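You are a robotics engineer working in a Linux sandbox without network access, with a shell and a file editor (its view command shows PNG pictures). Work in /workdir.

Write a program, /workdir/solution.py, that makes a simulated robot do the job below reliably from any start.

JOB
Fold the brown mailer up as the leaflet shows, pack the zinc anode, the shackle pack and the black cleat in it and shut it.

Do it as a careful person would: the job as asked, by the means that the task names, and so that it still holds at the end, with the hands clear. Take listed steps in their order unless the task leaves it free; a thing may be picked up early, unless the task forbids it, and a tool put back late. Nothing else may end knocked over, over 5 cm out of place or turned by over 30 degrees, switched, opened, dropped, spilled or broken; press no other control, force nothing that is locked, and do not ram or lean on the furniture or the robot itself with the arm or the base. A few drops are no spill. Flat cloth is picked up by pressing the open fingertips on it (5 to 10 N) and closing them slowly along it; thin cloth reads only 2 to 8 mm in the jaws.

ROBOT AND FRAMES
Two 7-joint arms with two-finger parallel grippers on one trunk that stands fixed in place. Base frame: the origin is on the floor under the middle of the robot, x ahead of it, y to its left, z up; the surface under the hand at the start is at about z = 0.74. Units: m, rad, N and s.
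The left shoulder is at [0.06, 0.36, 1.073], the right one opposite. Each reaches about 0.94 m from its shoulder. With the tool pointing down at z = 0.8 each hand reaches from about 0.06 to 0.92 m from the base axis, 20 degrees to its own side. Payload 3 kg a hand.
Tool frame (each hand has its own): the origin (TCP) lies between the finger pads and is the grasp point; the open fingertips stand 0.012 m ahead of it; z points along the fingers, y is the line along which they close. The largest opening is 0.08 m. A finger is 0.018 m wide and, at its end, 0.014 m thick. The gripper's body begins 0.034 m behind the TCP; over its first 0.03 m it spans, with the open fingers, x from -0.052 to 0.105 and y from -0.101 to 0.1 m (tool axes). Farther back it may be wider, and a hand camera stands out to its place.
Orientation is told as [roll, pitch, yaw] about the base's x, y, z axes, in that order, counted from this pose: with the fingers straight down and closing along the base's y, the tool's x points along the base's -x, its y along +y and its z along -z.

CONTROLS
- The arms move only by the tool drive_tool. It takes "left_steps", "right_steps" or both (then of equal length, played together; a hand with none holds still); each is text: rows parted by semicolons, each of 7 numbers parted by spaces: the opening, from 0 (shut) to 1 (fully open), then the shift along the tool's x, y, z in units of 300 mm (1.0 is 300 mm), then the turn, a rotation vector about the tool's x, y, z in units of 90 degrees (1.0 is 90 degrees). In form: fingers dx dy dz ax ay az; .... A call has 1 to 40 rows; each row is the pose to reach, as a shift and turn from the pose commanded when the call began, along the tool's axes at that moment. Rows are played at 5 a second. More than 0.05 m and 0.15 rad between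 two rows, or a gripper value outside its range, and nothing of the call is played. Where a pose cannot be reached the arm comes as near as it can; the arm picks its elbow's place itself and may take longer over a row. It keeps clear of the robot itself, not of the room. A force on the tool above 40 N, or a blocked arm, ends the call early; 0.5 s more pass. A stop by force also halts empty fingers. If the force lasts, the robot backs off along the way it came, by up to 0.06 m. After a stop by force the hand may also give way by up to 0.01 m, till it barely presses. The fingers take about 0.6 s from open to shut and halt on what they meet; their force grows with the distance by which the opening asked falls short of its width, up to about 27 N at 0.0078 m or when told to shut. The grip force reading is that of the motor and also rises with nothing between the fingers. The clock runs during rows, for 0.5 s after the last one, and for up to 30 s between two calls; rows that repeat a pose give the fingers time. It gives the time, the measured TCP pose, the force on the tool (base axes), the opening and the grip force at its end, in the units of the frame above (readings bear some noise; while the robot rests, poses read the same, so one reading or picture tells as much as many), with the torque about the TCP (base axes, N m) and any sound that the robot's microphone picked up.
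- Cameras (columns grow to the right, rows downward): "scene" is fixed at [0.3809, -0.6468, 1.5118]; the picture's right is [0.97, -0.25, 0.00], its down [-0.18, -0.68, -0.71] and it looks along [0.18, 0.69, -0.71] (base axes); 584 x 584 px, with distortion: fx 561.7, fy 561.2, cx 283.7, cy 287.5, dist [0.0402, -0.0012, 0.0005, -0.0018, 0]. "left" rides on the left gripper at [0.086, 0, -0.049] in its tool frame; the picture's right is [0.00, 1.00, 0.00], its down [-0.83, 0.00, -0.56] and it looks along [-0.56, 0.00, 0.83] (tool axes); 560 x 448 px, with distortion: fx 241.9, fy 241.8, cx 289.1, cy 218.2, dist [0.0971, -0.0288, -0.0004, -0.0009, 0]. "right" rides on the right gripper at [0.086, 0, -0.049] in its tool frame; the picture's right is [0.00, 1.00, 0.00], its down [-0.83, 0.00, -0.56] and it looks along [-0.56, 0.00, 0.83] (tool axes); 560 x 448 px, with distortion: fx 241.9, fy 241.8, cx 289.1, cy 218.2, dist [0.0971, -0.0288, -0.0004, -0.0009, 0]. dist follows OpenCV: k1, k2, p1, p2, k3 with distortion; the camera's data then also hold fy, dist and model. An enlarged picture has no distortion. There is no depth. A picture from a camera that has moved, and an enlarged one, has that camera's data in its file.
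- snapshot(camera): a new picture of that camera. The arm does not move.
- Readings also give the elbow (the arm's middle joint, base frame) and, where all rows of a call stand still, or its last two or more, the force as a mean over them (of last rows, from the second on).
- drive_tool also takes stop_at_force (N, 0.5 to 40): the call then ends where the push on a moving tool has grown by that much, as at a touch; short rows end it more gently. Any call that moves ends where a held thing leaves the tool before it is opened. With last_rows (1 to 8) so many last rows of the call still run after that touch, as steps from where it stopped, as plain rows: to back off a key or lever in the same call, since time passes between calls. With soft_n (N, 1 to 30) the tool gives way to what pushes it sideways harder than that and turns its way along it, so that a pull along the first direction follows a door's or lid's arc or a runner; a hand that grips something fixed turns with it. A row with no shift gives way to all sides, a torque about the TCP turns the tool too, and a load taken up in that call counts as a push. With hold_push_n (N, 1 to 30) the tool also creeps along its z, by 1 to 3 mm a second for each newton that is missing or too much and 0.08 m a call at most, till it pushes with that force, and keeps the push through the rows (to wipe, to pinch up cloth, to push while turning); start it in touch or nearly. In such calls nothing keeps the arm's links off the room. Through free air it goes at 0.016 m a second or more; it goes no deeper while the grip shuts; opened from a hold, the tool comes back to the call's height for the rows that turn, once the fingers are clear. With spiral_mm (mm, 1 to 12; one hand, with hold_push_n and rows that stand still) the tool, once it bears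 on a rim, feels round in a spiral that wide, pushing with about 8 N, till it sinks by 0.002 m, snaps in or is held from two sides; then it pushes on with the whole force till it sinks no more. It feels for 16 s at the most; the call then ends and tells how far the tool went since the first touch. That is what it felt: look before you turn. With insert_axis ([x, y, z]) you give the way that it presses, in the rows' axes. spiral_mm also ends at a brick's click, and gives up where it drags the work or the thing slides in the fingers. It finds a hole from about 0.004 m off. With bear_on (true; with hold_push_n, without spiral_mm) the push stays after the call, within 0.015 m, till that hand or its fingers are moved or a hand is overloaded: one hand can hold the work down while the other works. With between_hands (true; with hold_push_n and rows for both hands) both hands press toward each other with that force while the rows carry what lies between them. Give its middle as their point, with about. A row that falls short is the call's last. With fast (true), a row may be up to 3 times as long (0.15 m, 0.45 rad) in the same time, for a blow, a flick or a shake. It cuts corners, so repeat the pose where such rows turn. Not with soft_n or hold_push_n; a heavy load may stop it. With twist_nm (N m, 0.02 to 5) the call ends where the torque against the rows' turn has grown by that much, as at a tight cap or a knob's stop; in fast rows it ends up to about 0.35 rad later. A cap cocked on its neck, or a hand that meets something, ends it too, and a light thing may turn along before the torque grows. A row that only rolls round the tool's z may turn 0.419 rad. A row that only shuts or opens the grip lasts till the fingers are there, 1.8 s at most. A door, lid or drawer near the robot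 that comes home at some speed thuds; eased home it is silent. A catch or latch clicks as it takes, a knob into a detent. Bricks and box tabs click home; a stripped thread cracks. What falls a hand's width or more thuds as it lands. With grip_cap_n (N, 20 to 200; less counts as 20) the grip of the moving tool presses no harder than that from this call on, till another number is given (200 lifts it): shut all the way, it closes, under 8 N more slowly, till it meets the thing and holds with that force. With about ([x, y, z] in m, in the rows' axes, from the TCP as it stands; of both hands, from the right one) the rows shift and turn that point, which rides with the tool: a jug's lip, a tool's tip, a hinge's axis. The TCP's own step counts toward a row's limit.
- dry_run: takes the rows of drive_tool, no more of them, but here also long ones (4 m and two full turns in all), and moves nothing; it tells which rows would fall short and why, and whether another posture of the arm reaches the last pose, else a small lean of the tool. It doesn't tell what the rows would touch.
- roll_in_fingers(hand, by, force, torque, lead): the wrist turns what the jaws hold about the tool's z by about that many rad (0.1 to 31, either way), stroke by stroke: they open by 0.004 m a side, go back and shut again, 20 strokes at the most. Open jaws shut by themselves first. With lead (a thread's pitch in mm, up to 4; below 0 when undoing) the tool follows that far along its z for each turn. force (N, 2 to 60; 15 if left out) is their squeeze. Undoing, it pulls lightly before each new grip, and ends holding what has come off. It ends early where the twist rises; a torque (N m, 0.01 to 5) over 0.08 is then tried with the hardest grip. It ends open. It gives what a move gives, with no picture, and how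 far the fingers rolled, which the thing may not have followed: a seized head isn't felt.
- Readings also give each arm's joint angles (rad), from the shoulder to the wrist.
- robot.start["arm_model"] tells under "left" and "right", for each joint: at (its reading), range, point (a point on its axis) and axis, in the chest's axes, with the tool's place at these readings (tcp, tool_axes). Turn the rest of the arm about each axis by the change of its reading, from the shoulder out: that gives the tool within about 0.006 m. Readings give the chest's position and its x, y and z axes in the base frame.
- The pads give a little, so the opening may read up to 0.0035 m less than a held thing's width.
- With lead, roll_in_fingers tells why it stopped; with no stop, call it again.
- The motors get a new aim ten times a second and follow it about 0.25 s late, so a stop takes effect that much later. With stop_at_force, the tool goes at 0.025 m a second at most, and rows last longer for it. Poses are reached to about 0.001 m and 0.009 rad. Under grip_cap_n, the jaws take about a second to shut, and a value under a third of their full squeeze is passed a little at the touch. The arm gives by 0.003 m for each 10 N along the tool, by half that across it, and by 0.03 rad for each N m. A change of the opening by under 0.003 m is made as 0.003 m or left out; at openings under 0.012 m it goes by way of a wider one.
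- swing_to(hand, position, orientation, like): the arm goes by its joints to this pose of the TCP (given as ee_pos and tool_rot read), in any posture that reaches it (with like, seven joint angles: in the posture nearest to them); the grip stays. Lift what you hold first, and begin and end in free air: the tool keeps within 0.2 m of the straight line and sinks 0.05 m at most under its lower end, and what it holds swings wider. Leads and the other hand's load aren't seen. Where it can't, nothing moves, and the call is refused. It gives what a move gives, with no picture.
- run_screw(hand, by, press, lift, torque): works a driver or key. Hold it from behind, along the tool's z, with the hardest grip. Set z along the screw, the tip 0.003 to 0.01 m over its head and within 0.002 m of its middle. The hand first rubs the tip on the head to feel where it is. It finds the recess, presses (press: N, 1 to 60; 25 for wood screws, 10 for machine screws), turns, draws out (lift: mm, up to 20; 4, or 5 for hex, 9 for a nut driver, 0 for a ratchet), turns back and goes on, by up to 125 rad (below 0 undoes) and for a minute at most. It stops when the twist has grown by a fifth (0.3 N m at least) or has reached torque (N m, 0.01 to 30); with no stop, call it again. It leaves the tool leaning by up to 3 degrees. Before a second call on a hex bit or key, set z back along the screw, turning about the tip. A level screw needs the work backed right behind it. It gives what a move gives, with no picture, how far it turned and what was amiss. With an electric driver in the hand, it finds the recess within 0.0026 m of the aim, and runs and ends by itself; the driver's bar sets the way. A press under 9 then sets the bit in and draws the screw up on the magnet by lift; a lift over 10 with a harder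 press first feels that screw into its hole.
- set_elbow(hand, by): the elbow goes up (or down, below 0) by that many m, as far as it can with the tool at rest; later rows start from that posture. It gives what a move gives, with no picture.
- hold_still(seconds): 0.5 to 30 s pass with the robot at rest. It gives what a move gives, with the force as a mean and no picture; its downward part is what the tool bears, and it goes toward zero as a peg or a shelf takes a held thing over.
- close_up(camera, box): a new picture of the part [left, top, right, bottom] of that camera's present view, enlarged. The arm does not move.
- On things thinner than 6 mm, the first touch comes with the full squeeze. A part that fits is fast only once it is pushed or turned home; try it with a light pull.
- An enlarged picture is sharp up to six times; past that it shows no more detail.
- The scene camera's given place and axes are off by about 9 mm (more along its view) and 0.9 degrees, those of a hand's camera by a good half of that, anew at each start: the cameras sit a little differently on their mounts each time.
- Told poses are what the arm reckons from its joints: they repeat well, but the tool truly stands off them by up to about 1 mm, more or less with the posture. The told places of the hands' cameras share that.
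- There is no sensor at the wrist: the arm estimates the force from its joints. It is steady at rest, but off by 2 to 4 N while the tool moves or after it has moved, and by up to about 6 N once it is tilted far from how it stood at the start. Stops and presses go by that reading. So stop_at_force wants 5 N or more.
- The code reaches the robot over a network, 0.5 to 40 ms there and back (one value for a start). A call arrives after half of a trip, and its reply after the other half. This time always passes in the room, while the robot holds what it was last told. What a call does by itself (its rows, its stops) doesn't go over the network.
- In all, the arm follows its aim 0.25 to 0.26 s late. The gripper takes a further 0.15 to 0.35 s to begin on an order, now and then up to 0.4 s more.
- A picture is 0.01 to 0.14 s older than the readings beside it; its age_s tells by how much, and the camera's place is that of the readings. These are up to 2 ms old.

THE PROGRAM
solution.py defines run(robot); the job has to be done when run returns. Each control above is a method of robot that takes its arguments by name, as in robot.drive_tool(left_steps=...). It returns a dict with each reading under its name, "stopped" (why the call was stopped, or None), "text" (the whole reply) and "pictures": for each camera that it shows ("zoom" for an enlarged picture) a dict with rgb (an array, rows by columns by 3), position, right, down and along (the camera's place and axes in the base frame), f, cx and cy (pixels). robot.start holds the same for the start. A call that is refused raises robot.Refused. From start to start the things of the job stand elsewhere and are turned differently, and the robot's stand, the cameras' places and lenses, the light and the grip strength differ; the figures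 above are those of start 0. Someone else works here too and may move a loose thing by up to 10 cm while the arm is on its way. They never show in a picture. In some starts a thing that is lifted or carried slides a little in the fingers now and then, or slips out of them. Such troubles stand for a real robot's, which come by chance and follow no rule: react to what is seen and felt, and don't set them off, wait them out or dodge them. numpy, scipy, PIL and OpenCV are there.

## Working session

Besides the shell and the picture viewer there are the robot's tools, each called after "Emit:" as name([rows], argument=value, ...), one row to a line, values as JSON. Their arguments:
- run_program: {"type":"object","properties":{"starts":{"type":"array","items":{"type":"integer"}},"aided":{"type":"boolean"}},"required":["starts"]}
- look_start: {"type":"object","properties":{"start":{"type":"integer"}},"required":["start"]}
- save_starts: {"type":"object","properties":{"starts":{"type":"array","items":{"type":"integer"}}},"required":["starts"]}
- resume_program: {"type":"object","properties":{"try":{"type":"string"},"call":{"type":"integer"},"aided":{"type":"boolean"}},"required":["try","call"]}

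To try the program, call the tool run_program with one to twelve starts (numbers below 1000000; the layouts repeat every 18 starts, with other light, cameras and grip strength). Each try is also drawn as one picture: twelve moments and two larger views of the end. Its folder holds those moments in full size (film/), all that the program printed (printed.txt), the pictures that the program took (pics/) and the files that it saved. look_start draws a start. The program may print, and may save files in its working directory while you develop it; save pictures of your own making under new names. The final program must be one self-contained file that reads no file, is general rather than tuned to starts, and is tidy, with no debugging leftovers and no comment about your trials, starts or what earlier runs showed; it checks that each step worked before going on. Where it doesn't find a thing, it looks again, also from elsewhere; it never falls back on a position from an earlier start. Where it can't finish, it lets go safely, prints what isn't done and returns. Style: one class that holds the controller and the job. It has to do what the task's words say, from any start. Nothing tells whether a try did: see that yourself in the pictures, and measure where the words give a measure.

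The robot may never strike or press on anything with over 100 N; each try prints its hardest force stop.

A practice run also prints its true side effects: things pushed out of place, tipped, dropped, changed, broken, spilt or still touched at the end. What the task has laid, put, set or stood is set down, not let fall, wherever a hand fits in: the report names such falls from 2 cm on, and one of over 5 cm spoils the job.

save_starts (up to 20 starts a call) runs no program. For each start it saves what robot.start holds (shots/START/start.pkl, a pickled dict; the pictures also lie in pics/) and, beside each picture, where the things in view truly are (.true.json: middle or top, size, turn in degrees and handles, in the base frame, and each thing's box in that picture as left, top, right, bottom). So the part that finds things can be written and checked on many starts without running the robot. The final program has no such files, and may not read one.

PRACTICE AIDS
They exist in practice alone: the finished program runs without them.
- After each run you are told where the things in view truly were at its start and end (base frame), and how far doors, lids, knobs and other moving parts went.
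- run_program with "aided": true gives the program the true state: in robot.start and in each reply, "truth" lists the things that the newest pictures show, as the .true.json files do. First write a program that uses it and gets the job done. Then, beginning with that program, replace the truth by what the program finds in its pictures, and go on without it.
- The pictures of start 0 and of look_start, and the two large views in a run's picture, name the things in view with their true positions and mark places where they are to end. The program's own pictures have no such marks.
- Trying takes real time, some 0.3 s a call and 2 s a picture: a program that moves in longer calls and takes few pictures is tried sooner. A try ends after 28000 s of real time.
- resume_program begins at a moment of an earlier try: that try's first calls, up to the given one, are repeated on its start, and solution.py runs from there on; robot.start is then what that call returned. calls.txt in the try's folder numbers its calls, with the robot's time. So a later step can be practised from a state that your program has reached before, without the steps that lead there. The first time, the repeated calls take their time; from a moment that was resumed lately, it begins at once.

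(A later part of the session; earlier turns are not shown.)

View /workdir/runs/052_start44/film.png

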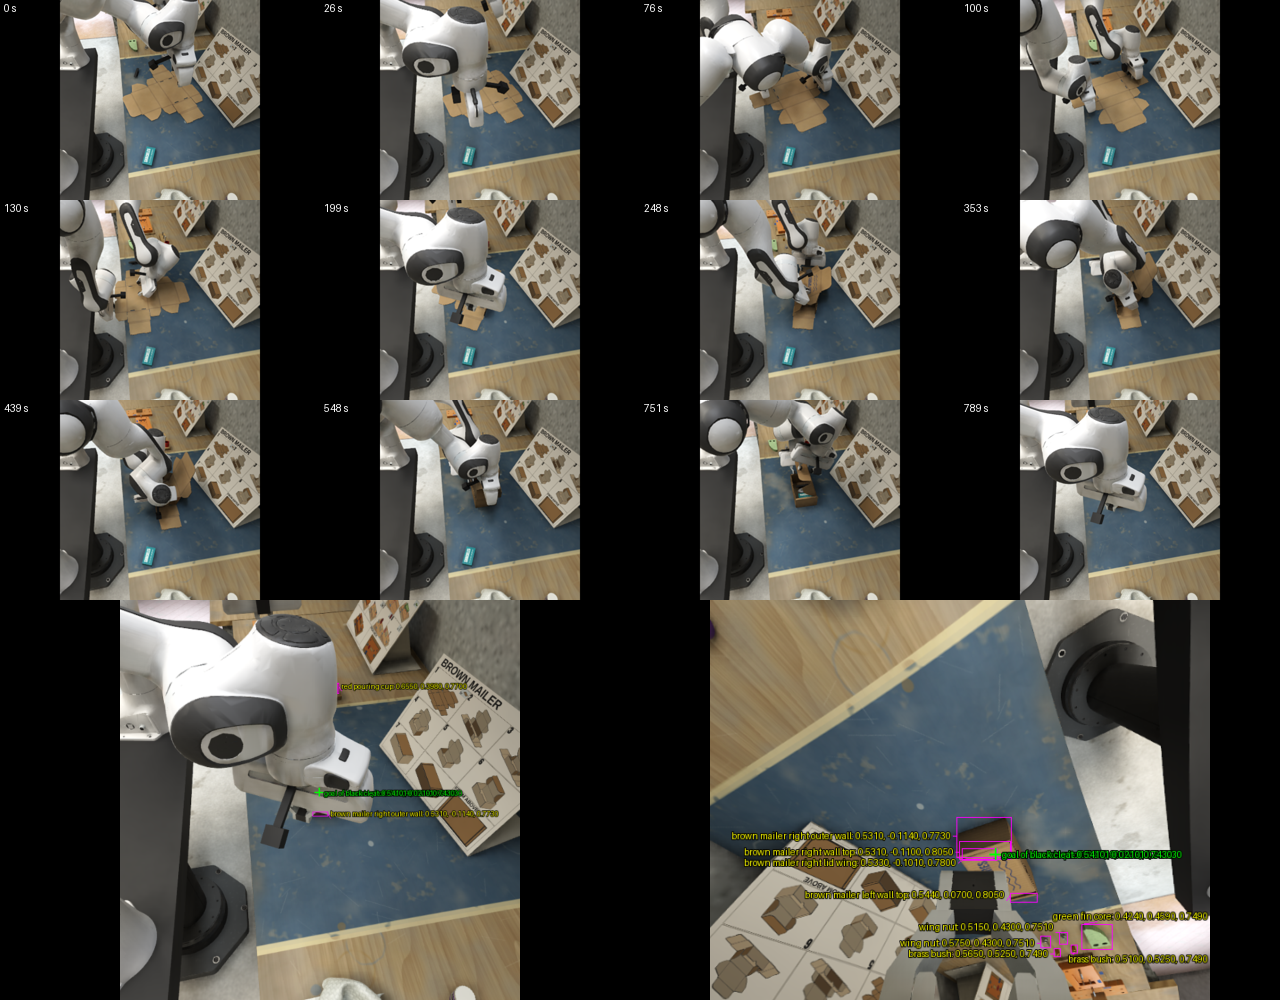

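```bash
cd /workdir; for k in 39 36 50; do echo == $k; awk '/tilted/{n++} n>=1' runs/052_start$k/log.txt | grep -v STATE | cut -c1-200 | sed 's/Fw=[0-9]* //; s/[LR][FB]e=[-0-9]* //g; s/Bw=[0-9]* //' | head -n $([ $k = 50 ] && echo 75 || echo 42); done
```

```text
== 39
#195 tilted t448 | d(-0.0 6.2 23) -0.1 t24 | l(1 0 -0) r(1 -1 -0)
#198 under t456 | d(3.0 6.2 23) -0.1 t24 | l(0 5 0) r(0 -4 0)
#199 flap 40 t458 Liw=14 Low=18 Lwt=21 | d(2.0 5.2 23) 0.9 t22 | l(2 3 -0) r(-0 -2 -0)
#200 level t460 Liw=7 Low=30 Lwt=14 | d(2.0 2.2 2) -1.1 t1 | l(-0 2 -1) r(1 -1 2)
#201 flap 90 t462 Liw=6 Low=82 Lwt=13 | d(-0.1 0.2 1) -0.1 t1 | l(0 2 1) r(-0 -1 0)
#203 flap 38 t468 Low=41 Lwt=7 | d(-0.1 0.2 1) -0.1 t0 | l(-0 -2 1) r(-1 0 1)
#206 at lid t472 Low=41 Lwt=7 | d(-0.1 0.2 0) -0.1 t0 | l(0 -1 0) r(-0 0 -1)
#207 lid gripped 0.0029 t474 Low=41 Lwt=7 | d(-0.1 -1.8 1) -1.1 t0 | l(0 -1 0) r(-1 0 0)
#208 off right [ 1.2 -0.6  4.4] [0.5 0.2 9.9]
#208 upright t476 Low=39 Lwt=7 lid=4 | d(0.9 -1.8 1) -0.1 t0 | l(0 -1 0) r(0 0 10)
#209 flap 70 t479 Liw=2 Low=64 Lwt=8 lid=4 | d(0.9 -2.8 1) -0.1 t0 | l(-0 1 0) r(-0 0 9)
#210 turned t484 Liw=5 Low=81 Lwt=11 lid=4 | d(-0.1 -1.8 1) -1.1 t0 | l(0 0 0) r(-1 1 10)
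#211 rolled t491 Liw=66 Low=89 Lwt=95 lid=4 | d(0.9 -3.8 1) 0.9 t0 | l(1 -2 2) r(-1 1 10)
#212 eased g0.0205 z0.0284 9N t493 Liw=71 Low=89 Lwt=92 lid=4 | d(-1.1 -3.8 1) -0.1 t0 | l(2 -4 0) r(-1 2 10)
#213 !! stopped in row 1 (left hand): the held thing left the tool; the commanded pose is now the measured one  
#215 !! stopped in row 1 (left hand): the held thing left the tool; the commanded pose is now the measured one  
#216 closed g0.0097 z0.0279 2N t496 Liw=100 Low=90 Lwt=80 lid=3 | d(-0.1 -3.8 1) -0.1 t0 | l(-1 -0 1) r(-1 -0 -0)
#217 !!   ['heard: click, click']
#217 lower g0.0097 z0.0248 2N t497 Liw=98 Low=90 Lwt=82 lid=3 | d(-0.1 -3.8 0) -0.1 t0 | l(0 -1 2) r(-2 0 0)
#218 pressed g0.0097 z0.0199 2N t498 Liw=97 Low=90 Lwt=83 lid=2 | d(-0.1 -2.8 0) -0.1 t0 | l(-2 1 6) r(-2 0 1)
#221 side done t504 | d(-0.1 -1.8 1) -0.1 t0 | l(0 0 -1) r(-0 -0 -0)
#226 located 1.00 t512 Liw=96 Low=90 Lwt=84 | d(-0.5 0.6 0) -0.3 t0 at [ 0.537 -0.018] -89.7 | l(0 1 0) r(-0 -1 -2)
#232 tilted t526 Liw=96 Low=90 Lwt=84 | d(-0.4 7.5 23) 0.7 t23 | l(0 1 0) r(-1 1 -1)
#235 under t532 Liw=96 Low=90 Lwt=84 | d(-2.4 6.6 23) -0.3 t24 | l(-0 6 2) r(1 -5 -2)
#236 flap 40 t534 Liw=96 Low=90 Lwt=84 Riw=7 Row=20 Rwt=9 | d(-2.4 7.6 23) 0.7 t23 | l(1 3 1) r(-2 -2 -0)
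#237 level t536 Liw=96 Low=90 Lwt=84 Riw=4 Row=22 Rwt=6 | d(-1.4 9.6 10) 5.7 t6 | l(3 -0 6) r(-3 0 -1)
#238 flap 70 t539 Liw=96 Low=90 Lwt=84 Row=6 | d(3.5 0.5 8) -0.3 t4 | l(-0 1 5) r(-2 0 -0)
#239 turned t544 Liw=96 Low=90 Lwt=84 Row=6 | d(3.5 0.5 7) -0.3 t4 | l(-0 1 6) r(-1 0 -0)
#240 rolled t551 Liw=96 Low=90 Lwt=84 Row=6 | d(3.5 0.5 7) -0.3 t4 | l(-0 1 6) r(-0 2 -2)
#241 eased g0.0202 z0.0279 0N t552 Liw=96 Low=90 Lwt=84 Row=6 | d(3.5 0.5 7) -0.3 t4 | l(-0 1 5) r(0 1 -2)
#243 closed g0.0101 z0.0279 0N t555 Liw=96 Low=90 Lwt=84 Row=6 | d(3.5 0.5 7) -0.3 t4 | l(-0 1 5) r(0 1 -2)
#244 lower g0.0101 z0.0241 0N t556 Liw=96 Low=90 Lwt=84 Row=6 | d(3.5 0.5 6) -0.3 t4 | l(-0 -0 5) r(1 2 -0)
#245 pressed g0.0101 z0.0185 0N t557 Liw=96 Low=90 Lwt=84 Row=6 | d(1.5 0.5 3) -0.3 t2 | l(-1 -0 1) r(0 2 0)
#246 eased g0.0209 z0.0286 0N t559 Liw=96 Low=90 Lwt=84 Row=6 | d(1.6 1.5 4) -0.3 t2 | l(-0 0 1) r(-1 1 -2)
#248 closed g0.0101 z0.0283 0N t561 Liw=96 Low=90 Lwt=84 Row=6 | d(1.6 1.5 4) -0.3 t2 | l(-0 1 1) r(-1 1 -1)
#249 lower g0.0101 z0.0233 0N t562 Liw=96 Low=90 Lwt=84 Row=6 | d(1.5 0.5 4) -0.3 t2 | l(-0 1 1) r(-1 1 -1)
#250 pressed g0.0101 z0.0188 0N t563 Liw=96 Low=90 Lwt=84 Row=6 | d(1.5 0.5 3) -0.3 t2 | l(-0 0 2) r(-2 -0 1)
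#251 eased g0.0202 z0.0282 0N t565 Liw=96 Low=90 Lwt=84 Row=6 | d(1.5 0.5 4) -0.3 t2 | l(-1 1 3) r(-2 -0 0)
#253 closed g0.0101 z0.0284 0N t568 Liw=96 Low=90 Lwt=84 Row=6 | d(1.5 0.5 4) -0.3 t2 | l(-0 1 2) r(-2 0 -0)
#254 lower g0.0101 z0.0243 0N t568 Liw=96 Low=90 Lwt=84 Row=6 | d(1.5 0.5 4) -0.3 t2 | l(-0 1 2) r(-2 1 -1)
#255 pressed g0.0101 z0.0183 0N t570 Liw=96 Low=90 Lwt=84 Row=6 | d(0.5 0.5 3) -0.3 t2 | l(-0 0 2) r(-1 1 1)
#256 eased g0.0202 z0.0282 0N t571 Liw=96 Low=90 Lwt=84 Row=6 | d(1.5 0.5 4) -0.3 t2 | l(-1 0 2) r(-1 2 -0)
== 36
#194 tilted t457 | d(-0.2 6.0 23) 0.0 t24 | l(-2 0 -1) r(2 1 -3)
#197 under t464 | d(2.8 6.0 23) 0.0 t24 | l(-1 6 -2) r(1 -6 -1)
#198 flap 40 t466 Liw=13 Low=23 Lwt=14 | d(0.8 5.0 23) 1.0 t24 | l(-2 4 -4) r(1 -4 -2)
#199 level t468 Liw=7 Low=34 Lwt=9 | d(0.8 2.0 1) -1.0 t1 | l(-3 1 -4) r(0 -1 1)
#200 flap 90 t471 Liw=6 Low=86 Lwt=7 | d(-0.2 -0.0 1) 0.0 t1 | l(-1 0 -2) r(1 -1 1)
#202 flap 38 t476 Low=44 Lwt=2 | d(-0.2 -0.0 1) 0.0 t0 | l(-1 0 -1) r(-0 -1 1)
#205 at lid t481 Low=44 Lwt=2 | d(-0.2 -0.0 0) 0.0 t0 | l(-3 -1 -3) r(-1 -0 0)
#206 lid gripped 0.0028 t482 Low=43 Lwt=2 | d(-1.2 -2.0 1) -1.0 t0 | l(-3 -1 -3) r(-2 -1 0)
#207 off right [ 0.8 -0.1  3.9] [-0.1  1.6  8.8]
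#207 upright t485 Low=42 Lwt=2 lid=4 | d(-0.2 -3.0 1) 0.0 t0 | l(-3 -1 -3) r(-0 2 9)
#208 flap 70 t487 Liw=2 Low=67 Lwt=3 lid=4 | d(-0.2 -3.0 1) 0.0 t0 | l(-2 1 -3) r(0 0 9)
#209 turned t493 Liw=4 Low=86 Lwt=6 lid=3 | d(-0.2 -2.0 1) -1.0 t0 | l(-2 2 -0) r(2 0 8)
#210 rolled t500 Liw=69 Low=90 Lwt=91 lid=3 | d(-0.2 -3.0 0) 0.0 t0 | l(-3 -1 1) r(0 3 10)
#211 !! stopped in row 2 (left hand): the held thing left the tool; the commanded pose is now the measured one  
#212 eased g0.0196 z0.0279 0N t502 Liw=91 Low=89 Lwt=76 lid=3 | d(-1.2 -3.0 1) 0.0 t0 | l(-1 0 -1) r(1 1 1)
#214 !! stopped in row 1 (left hand): the held thing left the tool; the commanded pose is now the measured one  
#215 closed g0.0092 z0.0279 10N t506 Liw=110 Low=90 Lwt=70 lid=3 | d(-0.2 -3.0 1) 0.0 t0 | l(-2 2 -1) r(-1 0 -0)
#216 lower g0.0092 z0.0236 8N t507 Liw=110 Low=90 Lwt=70 lid=3 | d(-0.2 -3.0 1) 0.0 t0 | l(-1 -1 -1) r(-0 0 0)
#217 off left [0.4 0.2 3.8] [-6.1  0.6  7.6]
#217 pressed g0.0092 z0.0218 13N t509 Liw=109 Low=90 Lwt=71 lid=3 | d(-0.2 -3.0 0) 0.0 t0 | l(-6 1 8) r(0 0 -0)
#218 eased g0.0200 z0.0286 0N t510 Liw=107 Low=90 Lwt=70 lid=2 | d(-0.2 -2.0 1) 0.0 t0 | l(-4 0 -2) r(1 -0 0)
#220 closed g0.0133 z0.0277 0N t513 Liw=107 Low=90 Lwt=70 lid=2 | d(-0.2 -3.0 1) 0.0 t0 | l(-3 -1 -2) r(-1 2 -0)
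#221 off left [0.3 0.1 2.9] [-1.8  0.2  6.3]
#221 lower g0.0092 z0.0269 9N t514 Liw=108 Low=90 Lwt=72 lid=3 | d(-0.2 -2.0 1) 0.0 t0 | l(-2 0 6) r(0 0 -1)
#222 !!   ['heard: click, click']
#222 off left [ 0.  -0.4  2.5] [-1.9 -0.4  4. ]
#222 pressed g0.0103 z0.0205 1N t516 Liw=98 Low=90 Lwt=82 lid=3 | d(-0.2 -2.0 1) 0.0 t0 | l(-2 -0 4) r(1 1 0)
#223 off left [-0.1 -0.3  2.6] [-1.2  0.3 -2.1]
#224 off left [-0.1  0.2 -3.2] [-2.6  1.1 -1.2]
#225 side done t521 | d(-0.2 -1.0 1) 0.0 t0 | l(-3 2 -2) r(-1 1 0)
#230 located 1.00 t529 Liw=98 Low=90 Lwt=82 | d(-1.1 -0.7 0) -0.0 t0 at [ 0.541 -0.02 ] -90.0 | l(-4 -0 -2) r(2 -0 -4)
#236 tilted t543 Liw=98 Low=90 Lwt=82 | d(-2.1 6.3 23) -0.0 t23 | l(-1 2 -4) r(-0 1 -1)
#239 under t548 Liw=98 Low=90 Lwt=82 | d(-4.1 6.3 23) -0.0 t23 | l(-0 4 -2) r(2 -5 -1)
#240 flap 40 t551 Liw=98 Low=90 Lwt=82 Riw=8 Row=20 Rwt=9 | d(-3.1 7.3 23) -0.0 t23 | l(0 5 -3) r(-0 -3 1)
#241 level t553 Liw=98 Low=90 Lwt=82 Riw=5 Row=27 Rwt=6 | d(-5.1 9.3 4) 5.0 t2 | l(3 0 1) r(-3 2 -4)
#242 flap 70 t555 Liw=98 Low=90 Lwt=82 Riw=10 Row=51 Rwt=12 | d(-10.1 10.3 1) 6.0 t0 | l(5 2 -4) r(-5 -3 1)
#243 turned t560 Liw=98 Low=90 Lwt=82 Row=21 | d(-1.1 1.3 2) -0.0 t1 | l(-3 1 -3) r(1 -0 -1)
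#244 rolled t568 Liw=98 Low=90 Lwt=82 Row=21 | d(-1.1 1.3 2) -0.0 t1 | l(-2 3 -3) r(1 -1 -3)
#245 eased g0.0200 z0.0282 0N t569 Liw=98 Low=90 Lwt=82 Row=21 | d(-1.1 1.3 2) -0.0 t1 | l(-2 2 -3) r(-1 -0 -2)
#247 closed g0.0101 z0.0281 0N t572 Liw=98 Low=90 Lwt=82 Row=21 | d(-1.1 1.3 2) -0.0 t1 | l(-2 3 -3) r(1 -1 -2)
#248 lower g0.0101 z0.0241 0N t572 Liw=98 Low=90 Lwt=82 Row=21 | d(-1.1 1.3 2) -0.0 t1 | l(-2 3 -3) r(1 -1 -1)
#249 pressed g0.0101 z0.0180 0N t574 Liw=98 Low=90 Lwt=82 Row=21 | d(-1.1 1.3 2) -0.0 t1 | l(-2 2 -2) r(1 0 -2)
== 50
#183 tilted t443 | d(1.3 4.6 23) 0.2 t24 | l(-0 -1 0) r(-3 1 -1)
#186 under t451 | d(4.3 5.6 23) 0.2 t24 | l(0 6 -0) r(-3 -4 0)
#187 flap 40 t453 Liw=14 Low=21 Lwt=16 | d(2.3 4.6 23) 1.2 t23 | l(-1 2 1) r(-2 -1 -2)
#188 off right [1.6 0.6 1.9] [3.4 2.8 3.2]
#188 level t455 Liw=7 Low=34 Lwt=9 | d(2.3 4.6 2) -2.8 t1 | l(-5 -1 -0) r(3 3 3)
#189 flap 90 t458 Liw=6 Low=84 Lwt=8 | d(1.3 -0.4 1) 0.2 t0 | l(-0 2 1) r(-0 1 -2)
#191 flap 38 t463 Low=43 Lwt=3 | d(1.3 -0.4 1) 0.2 t0 | l(-1 -1 1) r(-0 1 -2)
#194 at lid t468 Low=43 Lwt=3 | d(3.3 3.6 0) 3.2 t0 | l(-1 -1 1) r(-1 0 -0)
#195 lid gripped 0.0028 t469 Low=42 Lwt=3 | d(2.3 -1.4 1) 1.2 t0 | l(-1 -1 0) r(-2 1 0)
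#196 off right [ 1.2 -0.7  2.5] [0.8 2.7 4.4]
#196 upright t472 Low=41 Lwt=3 lid=2 | d(1.3 -0.4 1) 0.2 t0 | l(-1 -0 0) r(1 3 4)
#197 flap 70 t474 Liw=2 Low=66 Lwt=5 | d(1.3 -0.4 1) 0.2 t0 | l(-3 0 1) r(-0 2 5)
#198 turned t480 Liw=4 Low=85 Lwt=6 | d(1.3 -0.4 1) 0.2 t0 | l(-2 -0 2) r(-0 2 5)
#199 rolled t487 Liw=68 Low=90 Lwt=92 | d(1.3 -1.4 0) 0.2 t0 | l(-0 -3 4) r(-0 2 5)
#200 eased g0.0210 z0.0281 4N t488 Liw=73 Low=89 Lwt=91 | d(-0.7 -0.4 1) 0.2 t0 | l(0 -4 2) r(-0 4 4)
#202 !! stopped in row 1 (left hand): the held thing left the tool; the commanded pose is now the measured one  
#203 closed g0.0091 z0.0289 31N t492 Liw=107 Low=90 Lwt=73 lid=2 | d(0.3 -1.4 1) 0.2 t0 | l(-3 -0 3) r(-0 1 -2)
#204 off left [-0.  -0.1  4.9] [-5.6  1.8 13.6]
#204 lower g0.0091 z0.0289 31N t493 Liw=107 Low=90 Lwt=73 lid=2 | d(0.3 -1.4 1) 0.2 t0 | l(-6 2 14) r(-0 1 -2)
#205 off left [ 0.1 -0.3 10.8] [-10.4   4.1  27.8]
#205 pressed g0.0091 z0.0288 30N t494 Liw=107 Low=90 Lwt=73 lid=2 | d(0.3 -1.4 1) 0.2 t0 | l(-10 4 28) r(0 1 -2)
#206 eased g0.0198 z0.0278 0N t496 Liw=101 Low=89 Lwt=72 | d(0.3 -1.4 1) 0.2 t0 | l(-1 -0 2) r(-0 1 -2)
#208 !! stopped in row 1 (left hand): the held thing left the tool; the commanded pose is now the measured one  
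#209 closed g0.0115 z0.0285 5N t499 Liw=107 Low=90 Lwt=70 | d(-0.7 -1.4 1) 0.2 t0 | l(-1 -2 1) r(-1 3 -2)
#210 off left [ 0.5 -0.3  3.3] [-0.2 -1.3  7.8]
#210 lower g0.0115 z0.0273 5N t500 Liw=107 Low=90 Lwt=70 lid=2 | d(-0.7 -1.4 0) -0.8 t0 | l(-0 -1 8) r(-0 3 -2)
#211 off left [ 0.4 -0.6  4.3] [-0.8 -0.9 12.6]
#211 pressed g0.0116 z0.0223 6N t502 Liw=107 Low=90 Lwt=70 lid=2 | d(-0.7 -1.4 0) -0.8 t0 | l(-1 -1 13) r(-1 2 -2)
#212 eased g0.0190 z0.0277 2N t503 Liw=97 Low=89 Lwt=70 lid=2 | d(-0.7 -1.4 2) -0.8 t1 | l(-1 -1 -2) r(-1 2 -2)
#214 closed g0.0130 z0.0281 3N t506 Liw=108 Low=90 Lwt=69 | d(0.3 -0.4 1) 0.2 t1 | l(1 -3 1) r(-2 3 -2)
#215 lower g0.0133 z0.0241 0N t507 Liw=107 Low=90 Lwt=70 | d(0.3 -0.4 1) 0.2 t0 | l(0 -0 0) r(-2 2 -2)
#216 !!   ['heard: click, click']
#216 off left [0.2 0.1 3.4] [-3.8  1.8 11.3]
#216 pressed g0.0095 z0.0214 4N t508 Liw=100 Low=90 Lwt=80 | d(0.3 -0.4 0) 0.2 t0 | l(-4 2 11) r(-2 1 -2)
#217 off left [0.1 0.2 3.6] [-1.  -0.3  1.8]
#218 off left [-0.2 -0.1 -3.9] [-0.9 -1.4  0.1]
#219 off left [ 1.4 -1.7 -2.9] [-1.7 -1.7  0.8]
#219 side done t514 | d(0.3 -0.4 1) 0.2 t0 | l(-2 -2 1) r(-1 1 -0)
#224 located 1.00 t523 Liw=99 Low=90 Lwt=80 | d(-0.3 0.8 0) 0.4 t0 at [0.538 0.047] -90.4 | l(0 -0 1) r(-3 -1 -2)
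#230 tilted t537 Liw=99 Low=90 Lwt=80 | d(-0.3 4.8 22) 0.4 t24 | l(-3 0 0) r(-2 -1 -1)
#233 under t543 Liw=99 Low=90 Lwt=80 | d(-2.3 5.8 23) 0.4 t24 | l(-2 4 1) r(-2 -6 -1)
#234 flap 40 t545 Liw=99 Low=90 Lwt=80 Riw=13 Row=22 Rwt=15 | d(-1.3 3.8 22) -0.6 t23 | l(-3 2 -0) r(-0 -2 -3)
#235 level t547 Liw=99 Low=90 Lwt=80 Riw=7 Row=34 Rwt=9 | d(-3.3 3.8 2) 3.4 t1 | l(3 -2 5) r(-4 0 -2)
#236 flap 70 t550 Liw=99 Low=90 Lwt=80 Riw=7 Row=62 Rwt=9 | d(-0.3 -0.2 1) 0.4 t0 | l(-1 2 2) r(-2 -2 -3)
#237 turned t555 Liw=99 Low=90 Lwt=80 Riw=5 Row=85 Rwt=6 | d(-1.3 -0.2 1) 0.4 t0 | l(-0 2 2) r(-2 -2 0)
#238 rolled t562 Liw=99 Low=90 Lwt=80 Riw=59 Row=90 Rwt=99 | d(0.7 -1.2 1) -0.6 t0 | l(-1 -2 0) r(-0 2 2)
#239 eased g0.0216 z0.0281 10N t564 Liw=99 Low=90 Lwt=80 Riw=66 Row=89 Rwt=96 | d(1.7 -1.2 1) -0.6 t0 | l(0 -5 2) r(-1 4 -1)
#241 !! stopped in row 1 (right hand): the held thing left the tool; the commanded pose is now the measured one  
#242 closed g0.0108 z0.0297 3N t568 Liw=99 Low=90 Lwt=80 Riw=108 Row=90 Rwt=70 | d(0.7 -0.2 1) 0.4 t0 | l(-1 -1 0) r(-1 1 3)
#243 off right [1.  0.4 2.9] [-1.1  1.4  3.7]
#243 lower g0.0109 z0.0269 4N t569 Liw=99 Low=90 Lwt=80 Riw=108 Row=90 Rwt=70 | d(0.7 -0.2 1) 0.4 t0 | l(-1 -2 0) r(-1 1 4)
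#244 off right [1.2 0.5 4.3] [-0.6  0.2  8.8]
#244 pressed g0.0110 z0.0223 4N t570 Liw=99 Low=90 Lwt=80 Riw=108 Row=90 Rwt=70 | d(0.7 -1.2 1) 0.4 t0 | l(-1 -2 0) r(-1 0 9)
#245 eased g0.0199 z0.0285 0N t572 Liw=99 Low=90 Lwt=80 Riw=108 Row=90 Rwt=70 | d(-0.3 -0.2 1) 0.4 t0 | l(-1 -0 1) r(-1 -1 -3)
#247 !! stopped in row 1 (right hand): the held thing left the tool; the commanded pose is now the measured one  
#248 closed g0.0094 z0.0284 4N t575 Liw=99 Low=90 Lwt=80 Riw=109 Row=90 Rwt=71 | d(0.7 -1.2 1) 0.4 t0 | l(-2 -0 1) r(-2 1 -3)
#249 !!   ['heard: click, click']
#249 off right [0.2 0.3 3. ] [-1.8  0.6  3.5]
#249 lower g0.0095 z0.0270 5N t576 Liw=99 Low=90 Lwt=80 Riw=100 Row=90 Rwt=80 | d(-0.3 -0.2 1) 0.4 t0 | l(-1 0 1) r(-2 1 4)
#250 off right [0.2 0.3 2.8] [-2.1  0.2  5.5]
#250 pressed g0.0096 z0.0208 5N t577 Liw=99 Low=90 Lwt=80 Riw=99 Row=90 Rwt=81 | d(0.7 -1.2 1) 0.4 t0 | l(-1 -0 1) r(-2 0 6)
#251 off right [0.2 0.  2.8] [-1.5 -0.5 -0.4]
#252 off right [-0.5 -0.3 -3.3] [ 0.2 -0.1 -2.5]
#253 off right [ 1.4  0.8 -2. ] [-1.8 -0.6 -2.9]
#253 side done t583 Liw=99 Low=90 Lwt=80 Riw=98 | d(-0.3 -1.2 1) 0.4 t0 | l(-2 -0 1) r(-2 -1 -3)
#257 off right [-0.4  0.3 -2.9] [-1.7 -0.9 -1.8]
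#258 located 1.00 t592 Liw=99 Lwt=80 Riw=98 Rwt=81 | d(-1.6 -1.2 0) 0.2 t0 at [0.538 0.045] -90.2 | l(-1 0 1) r(-2 -1 -2)
#262 found zinc anode 0.96 [  0.646   0.352 178.445] t600 true [0.647, 0.349, 0.748] 179.0 | d(-1.6 -1.2 0) 0.2 t0 | l(-3 0 2) r(-1 -0 -1)
#265 gripped 0.0330 t605 Liw=99 Low=90 Lwt=80 | d(-1.6 -1.2 0) 0.2 t0 | l(-2 -1 1) r(-1 -1 -2)
#269 lowered 0.0330 t613 Liw=99 Low=90 Lwt=80 Riw=98 Row=90 Rwt=81 | d(-1.6 -1.2 0) 0.2 t0 | l(-2 -3 1) r(-0 -1 -2)
#275 found shackle pack 0.93 [ 0.597 -0.252  0.04 ] t622 true [0.597, -0.25, 0.748] 0.0 | d(-1.6 -1.2 0) 0.2 t0 | l(1 0 0) r(-1 -2 -3)
#278 gripped 0.0394 t627 Riw=98 Row=90 Rwt=81 | d(-1.6 -1.2 0) 0.2 t0 | l(-1 -1 1) r(-1 -1 1)
#282 lowered 0.0394 t635 Liw=99 Riw=98 Row=90 Rwt=81 | d(-1.6 -1.2 0) 0.2 t0 | l(-0 -0 -0) r(-1 -1 -0)
#288 found black cleat 0.88 [ 0.734  0.415 32.02 ] t646 true [0.733, 0.417, 0.748] 32.0 | d(-1.6 -1.2 0) 0.2 t0 | l(-2 -2 1) r(-1 -1 -1)
#291 gripped 0.0131 t654 Low=90 | d(-1.6 -1.2 0) 0.2 t0 | l(-1 -2 2) r(-1 0 -2)
```

```bash
cd /workdir; wc -l src/*.py; cat src/a_motion.py
```

```text
  283 src/a_motion.py
  156 src/a_vision.py
  299 src/b_fold.py
  216 src/c_pack.py
   71 src/c_run.py
   48 src/dev.py
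 1073 total
import itertools
import re
from collections import namedtuple

import cv2
import numpy as np
from scipy.optimize import least_squares
from scipy.spatial.transform import Rotation

LEFT, RIGHT = -1, 1
NAME = {LEFT: "left", RIGHT: "right"}
DOWN = np.diag([-1.0, 1.0, -1.0])
TIP = 0.012
CARD = 0.0028
STAND = 0.17
WORK = 0.54
FINGER = np.array([(x * (0.0075 if z == TIP else 0.009), y, z) for z in np.r_[TIP, np.arange(0.010, -0.034, -0.002)] for x in (-1, 1)
                   for y in (0, np.interp(z, [-0.021, -0.005, 0.010, TIP], [0.025, 0.0135, 0.0135, 0.012]))])
OUTLINE = np.array([(s * u, v) for s in (-1, 1) for u, v in ((0.09, -0.1165), (0.14, -0.1), (0.2255, -0.049), (0.2255, 0.049), (0.135, 0.197), (0.07, 0.275))])

HAND = np.array([(0, -0.103), (0, 0.103), (0.112, 0), (-0.052, 0)])

# Each item's length and width, its width in the jaws, and its place (u) in the mailer.
Item = namedtuple("Item", "length width held u")
ITEMS = {"zinc anode": Item(0.072, 0.034, 0.033, -0.009), "shackle pack": Item(0.075, 0.04, 0.039, 0.034),
         "black cleat": Item(0.08, 0.022, 0.013, -0.043)}


def border(*lines, sides=(-1, 1), spacing=0.008):
    """Points and outward normals [u, v, nu, nv] along anticlockwise lines, and along their mirror images."""
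    rows = []
    for line in map(np.array, lines):
        for start, leg in zip(line, np.diff(line, axis=0)):
            length = np.hypot(*leg)
            count = max(1, round(length / spacing))
            rows += [(*(start + leg * (i + 0.5) / count), leg[1] / length, -leg[0] / length) for i in range(count)]
    return np.concatenate([np.array(rows) * [side, 1, side, 1] for side in sides])


# What a thing looks like from above: its outline, the outline's height, the weights of log red, green and blue that
# make it stand out by about 1, the range of its log blue less log red, how far inside and outside to sample, and its holes.
Shape = namedtuple("Shape", "edges height tint blueness inside outside holes", defaults=[()])
FLAP = [[(0.165, -0.0517), (0.22, -0.0492)], [(0.2235, -0.012), (0.2235, 0.012)], [(0.226, -0.036), (0.226, -0.021)],
        [(0.226, 0.021), (0.226, 0.036)], [(0.22, 0.0492), (0.165, 0.0517)]]
WALLS_AND_LID = [[(0.016, -0.1169), (0.088, -0.1169)], [(0.115, -0.1127), (0.1398, -0.0985), (0.1398, -0.065)], [(0.1398, 0.065), (0.1398, 0.097)],
                 [(0.116, 0.135), (0.1356, 0.162), (0.1356, 0.1955), (0.09, 0.2115)], [(0.078, 0.23), (0.078, 0.254)], [(0.056, 0.277), (0, 0.277)]]
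BLANK = Shape(border(*FLAP, *WALLS_AND_LID), 0.002, (2.5, 0, -2.5), (-9, 9), 0.009, 0.009)
FLAPS = BLANK._replace(edges=border(*FLAP, spacing=0.004))
RIGHT_FLAP = BLANK._replace(edges=border(*FLAP, sides=[RIGHT], spacing=0.003))
RIM = BLANK._replace(edges=border([(0.016, -0.0554), (0.085, -0.0554)], [(0.095, -0.048), (0.095, 0.035)], spacing=0.004), height=0.065)
LEAFLET = Shape(border([(0, 0.205), (0, -0.205)], sides=[1]), 0, (2, 0, 0), (-0.3, 0.3), 0.005, 0.012)
OVAL = [(0.034 * np.sin(turn), -0.0155 * np.cos(turn)) for turn in np.linspace(0, np.pi, 11)]
PACK = [(0, -0.02), (0.037, -0.02), (0.037, 0.02), (0, 0.02)]
BAR = [[(0.004, -0.0065), (0.039, -0.0065)], [(0.039, -0.005), (0.039, 0.005)], [(0.039, 0.0065), (0.004, 0.0065)]]
SHAPES = {"zinc anode": Shape(border(OVAL), 0.015, (0.5, 0, 3), (-0.25, 0.3), 0.0055, 0.009, [(-0.014, 0), (0.014, 0)]),
          "shackle pack": Shape(border(PACK), 0.016, (-1.7, 2.2, 2.2), (-0.2, 9), 0.0045, 0.011),
          "black cleat": Shape(border(*BAR, spacing=0.004), 0.017, (1.5, -1, -4), (-0.25, 0.25), 0.0045, 0.012)}


class Failure(Exception):
    """A step did not work."""


class Bump(Failure):
    """A move was stopped or fell short."""


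def spin(degrees):
    return Rotation.from_euler("z", degrees, degrees=True).as_matrix()


def attitude(pose):
    """The tool's axes for a pose [x, y, z, yaw, pitch, roll, opening], in m and degrees."""
    return Rotation.from_euler("ZYX", pose[3:6], degrees=True).as_matrix() @ DOWN


def swung(pose, point, axis, degrees):
    """The pose after a turn about an axis through a point."""
    turn = Rotation.from_rotvec(np.multiply(axis, degrees), degrees=True).as_matrix()
    angles = Rotation.from_matrix(turn @ attitude(pose) @ DOWN).as_euler("ZYX", degrees=True)
    return np.r_[point + turn @ (pose[:3] - point), pose[3] + wrap(angles[0] - pose[3]), angles[1:], pose[6]]


def wrap(degrees):
    return (degrees + 180.0) % 360.0 - 180.0


class MailerJob:
    def __init__(self, robot):
        self.robot = robot
        self.reading = robot.start
        self.pose = {}
        for side in NAME:
            self.pose[side] = np.array([0, 0, 0, 0, 0, 0, min(1.0, self.gap(side) / 0.08)])
            self.sync(side)
        self.table = 0.74
        self.edge = None
        self.centre = None
        self.yaw = None
        self.mount = {side: np.zeros(6) for side in NAME}
        self.mat = None
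        self.leaflet = None
        self.lane = None
        self.places = {}
        self.standing = False
        self.clicks = 0
        self.ang = {}

    # Motion

    def read(self, side, key):
        return np.array(self.reading[f"{NAME[side]}_{key}"], float)

    def gap(self, side):
        return float(self.read(side, "finger_gap"))

    def sync(self, side):
        """Take the measured pose as the commanded one."""
        pose = self.pose[side]
        angles = np.degrees(self.read(side, "tool_rot"))[::-1]
        angles[0] = pose[3] + wrap(angles[0] - pose[3])
        self.pose[side] = np.r_[self.read(side, "ee_pos"), angles, pose[6]]

    def call(self, control, **arguments):
        reply = getattr(self.robot, control)(**arguments)
        self.reading = {**self.reading, **reply}
        self.clicks += sum(line.count("click") for line in reply["text"].splitlines() if line.startswith("heard"))
        return reply

    def wait(self, seconds):
        self.call("hold_still", seconds=seconds)

    def rows(self, side, poses):
        start, axes = self.pose[side], attitude(self.pose[side])
        return ";".join(" ".join(f"{value:.6f}" for value in (
            pose[6], *(axes.T @ (pose[:3] - start[:3]) / 0.3),
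            *(Rotation.from_matrix(axes.T @ attitude(pose)).as_rotvec() / (np.pi / 2)))) for pose in poses)

    def move(self, paths, step=0.045, **options):
        """Play a list of poses for each hand in paths; step is the longest row, in m."""
        paths = {side: np.atleast_2d(path) for side, path in paths.items()}
        rows = {side: [self.pose[side]] for side in paths}
        for k in range(max(map(len, paths.values()))):
            legs = {side: path[min(k, len(path) - 1)] - rows[side][-1] for side, path in paths.items()}
            count = int(max(max(np.linalg.norm(leg[:3]) / step, np.abs(leg[3:6]).sum() / 8) for leg in legs.values()) + 0.999) or 1
            for side, leg in legs.items():
                first = rows[side][-1]
                rows[side] += [first + leg * (i + 1) / count for i in range(count)]
        total = len(next(iter(rows.values()))) - 1
        size = int(np.ceil(total / np.ceil(total / 20 if self.turns_far(rows) else total / 40)))
        done = 0
        while done < total:
            part = {side: np.clip(rows[side][done + 1:done + 1 + size], [-9] * 3 + [-999] * 3 + [0], [9] * 3 + [999] * 3 + [1]) for side in rows}
            self.call("drive_tool", **{f"{NAME[side]}_steps": self.rows(side, part[side]) for side in part}, **options)
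            reason = self.reading["stopped"] or ""
            played = int(re.search(r"row (\d+)", reason).group(1)) if "left the tool" in reason else min(size, total - done)
            done += played
            for side in part:
                self.pose[side] = part[side][played - 1]
            if reason or "out of reach" in self.reading["text"]:
                for side in NAME:
                    self.sync(side)
                if "as much as was asked" in reason:
                    return True
                if "left the tool" not in reason:
                    raise Bump(reason or "a pose is out of reach")
                return self.move({side: rows[side][done:] for side in rows}, step, **options)
        return False

    @staticmethod
    def turns_far(rows):
        return any(np.ptp(np.array(path)[:, 3:6], axis=0).sum() > 160 for path in rows.values())

    def go(self, side, *poses, step=0.045, **options):
        return self.move({side: poses}, step, **options)

    def shifted(self, side, shift=(0, 0, 0), opening=None):
        pose = self.pose[side].copy()
        pose[:3] += shift
        if opening is not None:
            pose[6] = opening
        return pose

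    @staticmethod
    def backed(pose, distance):
        return pose - np.r_[attitude(pose)[:, 2] * distance, 0, 0, 0, 0]

    def grip(self, side, opening):
        self.go(side, self.shifted(side, opening=opening))

    def pinch(self, side, panel):
        self.grip(side, 0)
        if not 0.0008 < self.gap(side) < 0.006:
            raise Failure(f"the {panel} was missed")

    @staticmethod
    def aim(point, yaw, pitch=0.0, roll=0.0, opening=0.0, tool=(0, 0, TIP)):
        """The pose that puts the tool's point `tool` on `point`."""
        pose = np.r_[point, yaw, pitch, roll, opening]
        pose[:3] -= attitude(pose) @ tool
        return pose

    def overreach(self, pose):
        """How far an upright hand sticks out over the leaflet's foot."""
        x, y = (HAND @ attitude(pose)[:2, :2].T + pose[:2] - self.leaflet[:2]).T
        return np.max(x + np.tan(np.radians(self.leaflet[2])) * y, where=np.abs(y) < 0.27, initial=-1)

    def reaches(self, side, pose):
        """Whether an upright hand gets to this pose and keeps off the leaflet."""
        bearing = np.degrees(np.arctan2(pose[1] + side * 0.36, pose[0] - 0.06))
        return (0.3 < np.hypot(pose[0] - 0.06, pose[1] + side * 0.36) < 0.785 and self.overreach(pose) < 0
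                and -105 < side * (pose[3] - bearing) < 190)

    def rest(self, side):
        return np.array([0.44, -side * 0.33, self.table + 0.3, side * 60, 0, 0, 0])

    def retire(self, *sides, lift=0.08):
        """Rise by lift and go aside."""
        paths = {}
        for side in sides:
            up = self.shifted(side, (0, 0, lift))
            home = self.rest(side)
            home[3] = side * np.clip(side * up[3], 0, 180)
            paths[side] = [up, self.aside(side, up), home]
        self.move(paths)

    def aside(self, side, pose):
        """The pose on the way between `pose` and the hand's resting place."""
        way = pose + [0, -side * 0.1, 0.07, 0, 0, 0, 0]
        way[0] = max(way[0], 0.42)
        way[4:6] *= 0.3
        return way

    def reset(self, side, yaw):
        """At the resting place, turn the hand toward this yaw and bring the elbow back up."""
        pose = self.rest(side)
        pose[3], pose[6] = side * np.clip(side * yaw, -100, 195), self.pose[side][6]
        self.call("swing_to", hand=NAME[side], position=pose[:3].tolist(), orientation=[0, 0, np.radians(wrap(pose[3]))],
                  like=[0.08, -0.48, 0, 2.64, 0, 0.98, 0.08 - np.radians(side * pose[3])])
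        self.pose[side] = pose

    def approach(self, poses, lift=0.08):
        """Come from the resting places to `lift` above these poses."""
        paths = {}
        for side, pose in poses.items():
            self.reset(side, pose[3])
            above = pose + [0, 0, lift, 0, 0, 0, 0]
            paths[side] = [self.aside(side, above), above]
        self.move(paths)

    def press(self, side, pose, depth=0.005):
        """Hold the card down with the fingertips, which `pose` puts just on it."""
        for attempt in range(4):
            try:
                self.go(side, pose + [0, 0, 0.003, 0, 0, 0, 0], step=0.015)
                self.go(side, pose - [0, 0, 0.001, 0, 0, 0, 0], pose - [0, 0, depth, 0, 0, 0, 0], step=0.0015)
                return
            except Bump:
                self.go(side, self.shifted(side, (0, 0, 0.01)))
                self.sync(side)
        raise Failure("the card could not be held down")

    # The mailer's frame: u to its right, v from its front wall to its lid, w up from the bench

    def point(self, u, v, w):
        return np.r_[self.centre, self.table] + spin(self.yaw) @ [u, v, w]

    def at(self, side, u, v, w, yaw, pitch=0.0, roll=0.0, opening=0.0, tool=(0, 0, TIP)):
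        """A pose at the mailer, whose front faces the robot; given for the right hand, mirrored for the left."""
        return self.aim(self.point(side * u, v, w), side * yaw + wrap(self.yaw + 90), pitch, side * roll, opening,
                        np.array(tool) * [1, side, 1])

    def direction(self, side, u, v, w):
        return spin(self.yaw) @ [side * u, v, w]

    @staticmethod
    def against(pose, point, normal, upward, gap=0.0, fingers=(-1, 1)):
        """Shift a pose along a panel's normal till the fingers touch the panel, whose edge runs through point."""
        corners = np.concatenate([(FINGER + [0, pose[6] * 0.04, 0]) * [1, sign, 1] for sign in fingers])
        corners = corners @ attitude(pose).T + pose[:3] - point
        height = corners @ upward
        depth = (corners @ normal)[height <= max(0.0, height.min())].min()
        return pose + np.r_[normal * (CARD / 2 + gap - depth), 0, 0, 0, 0]
```

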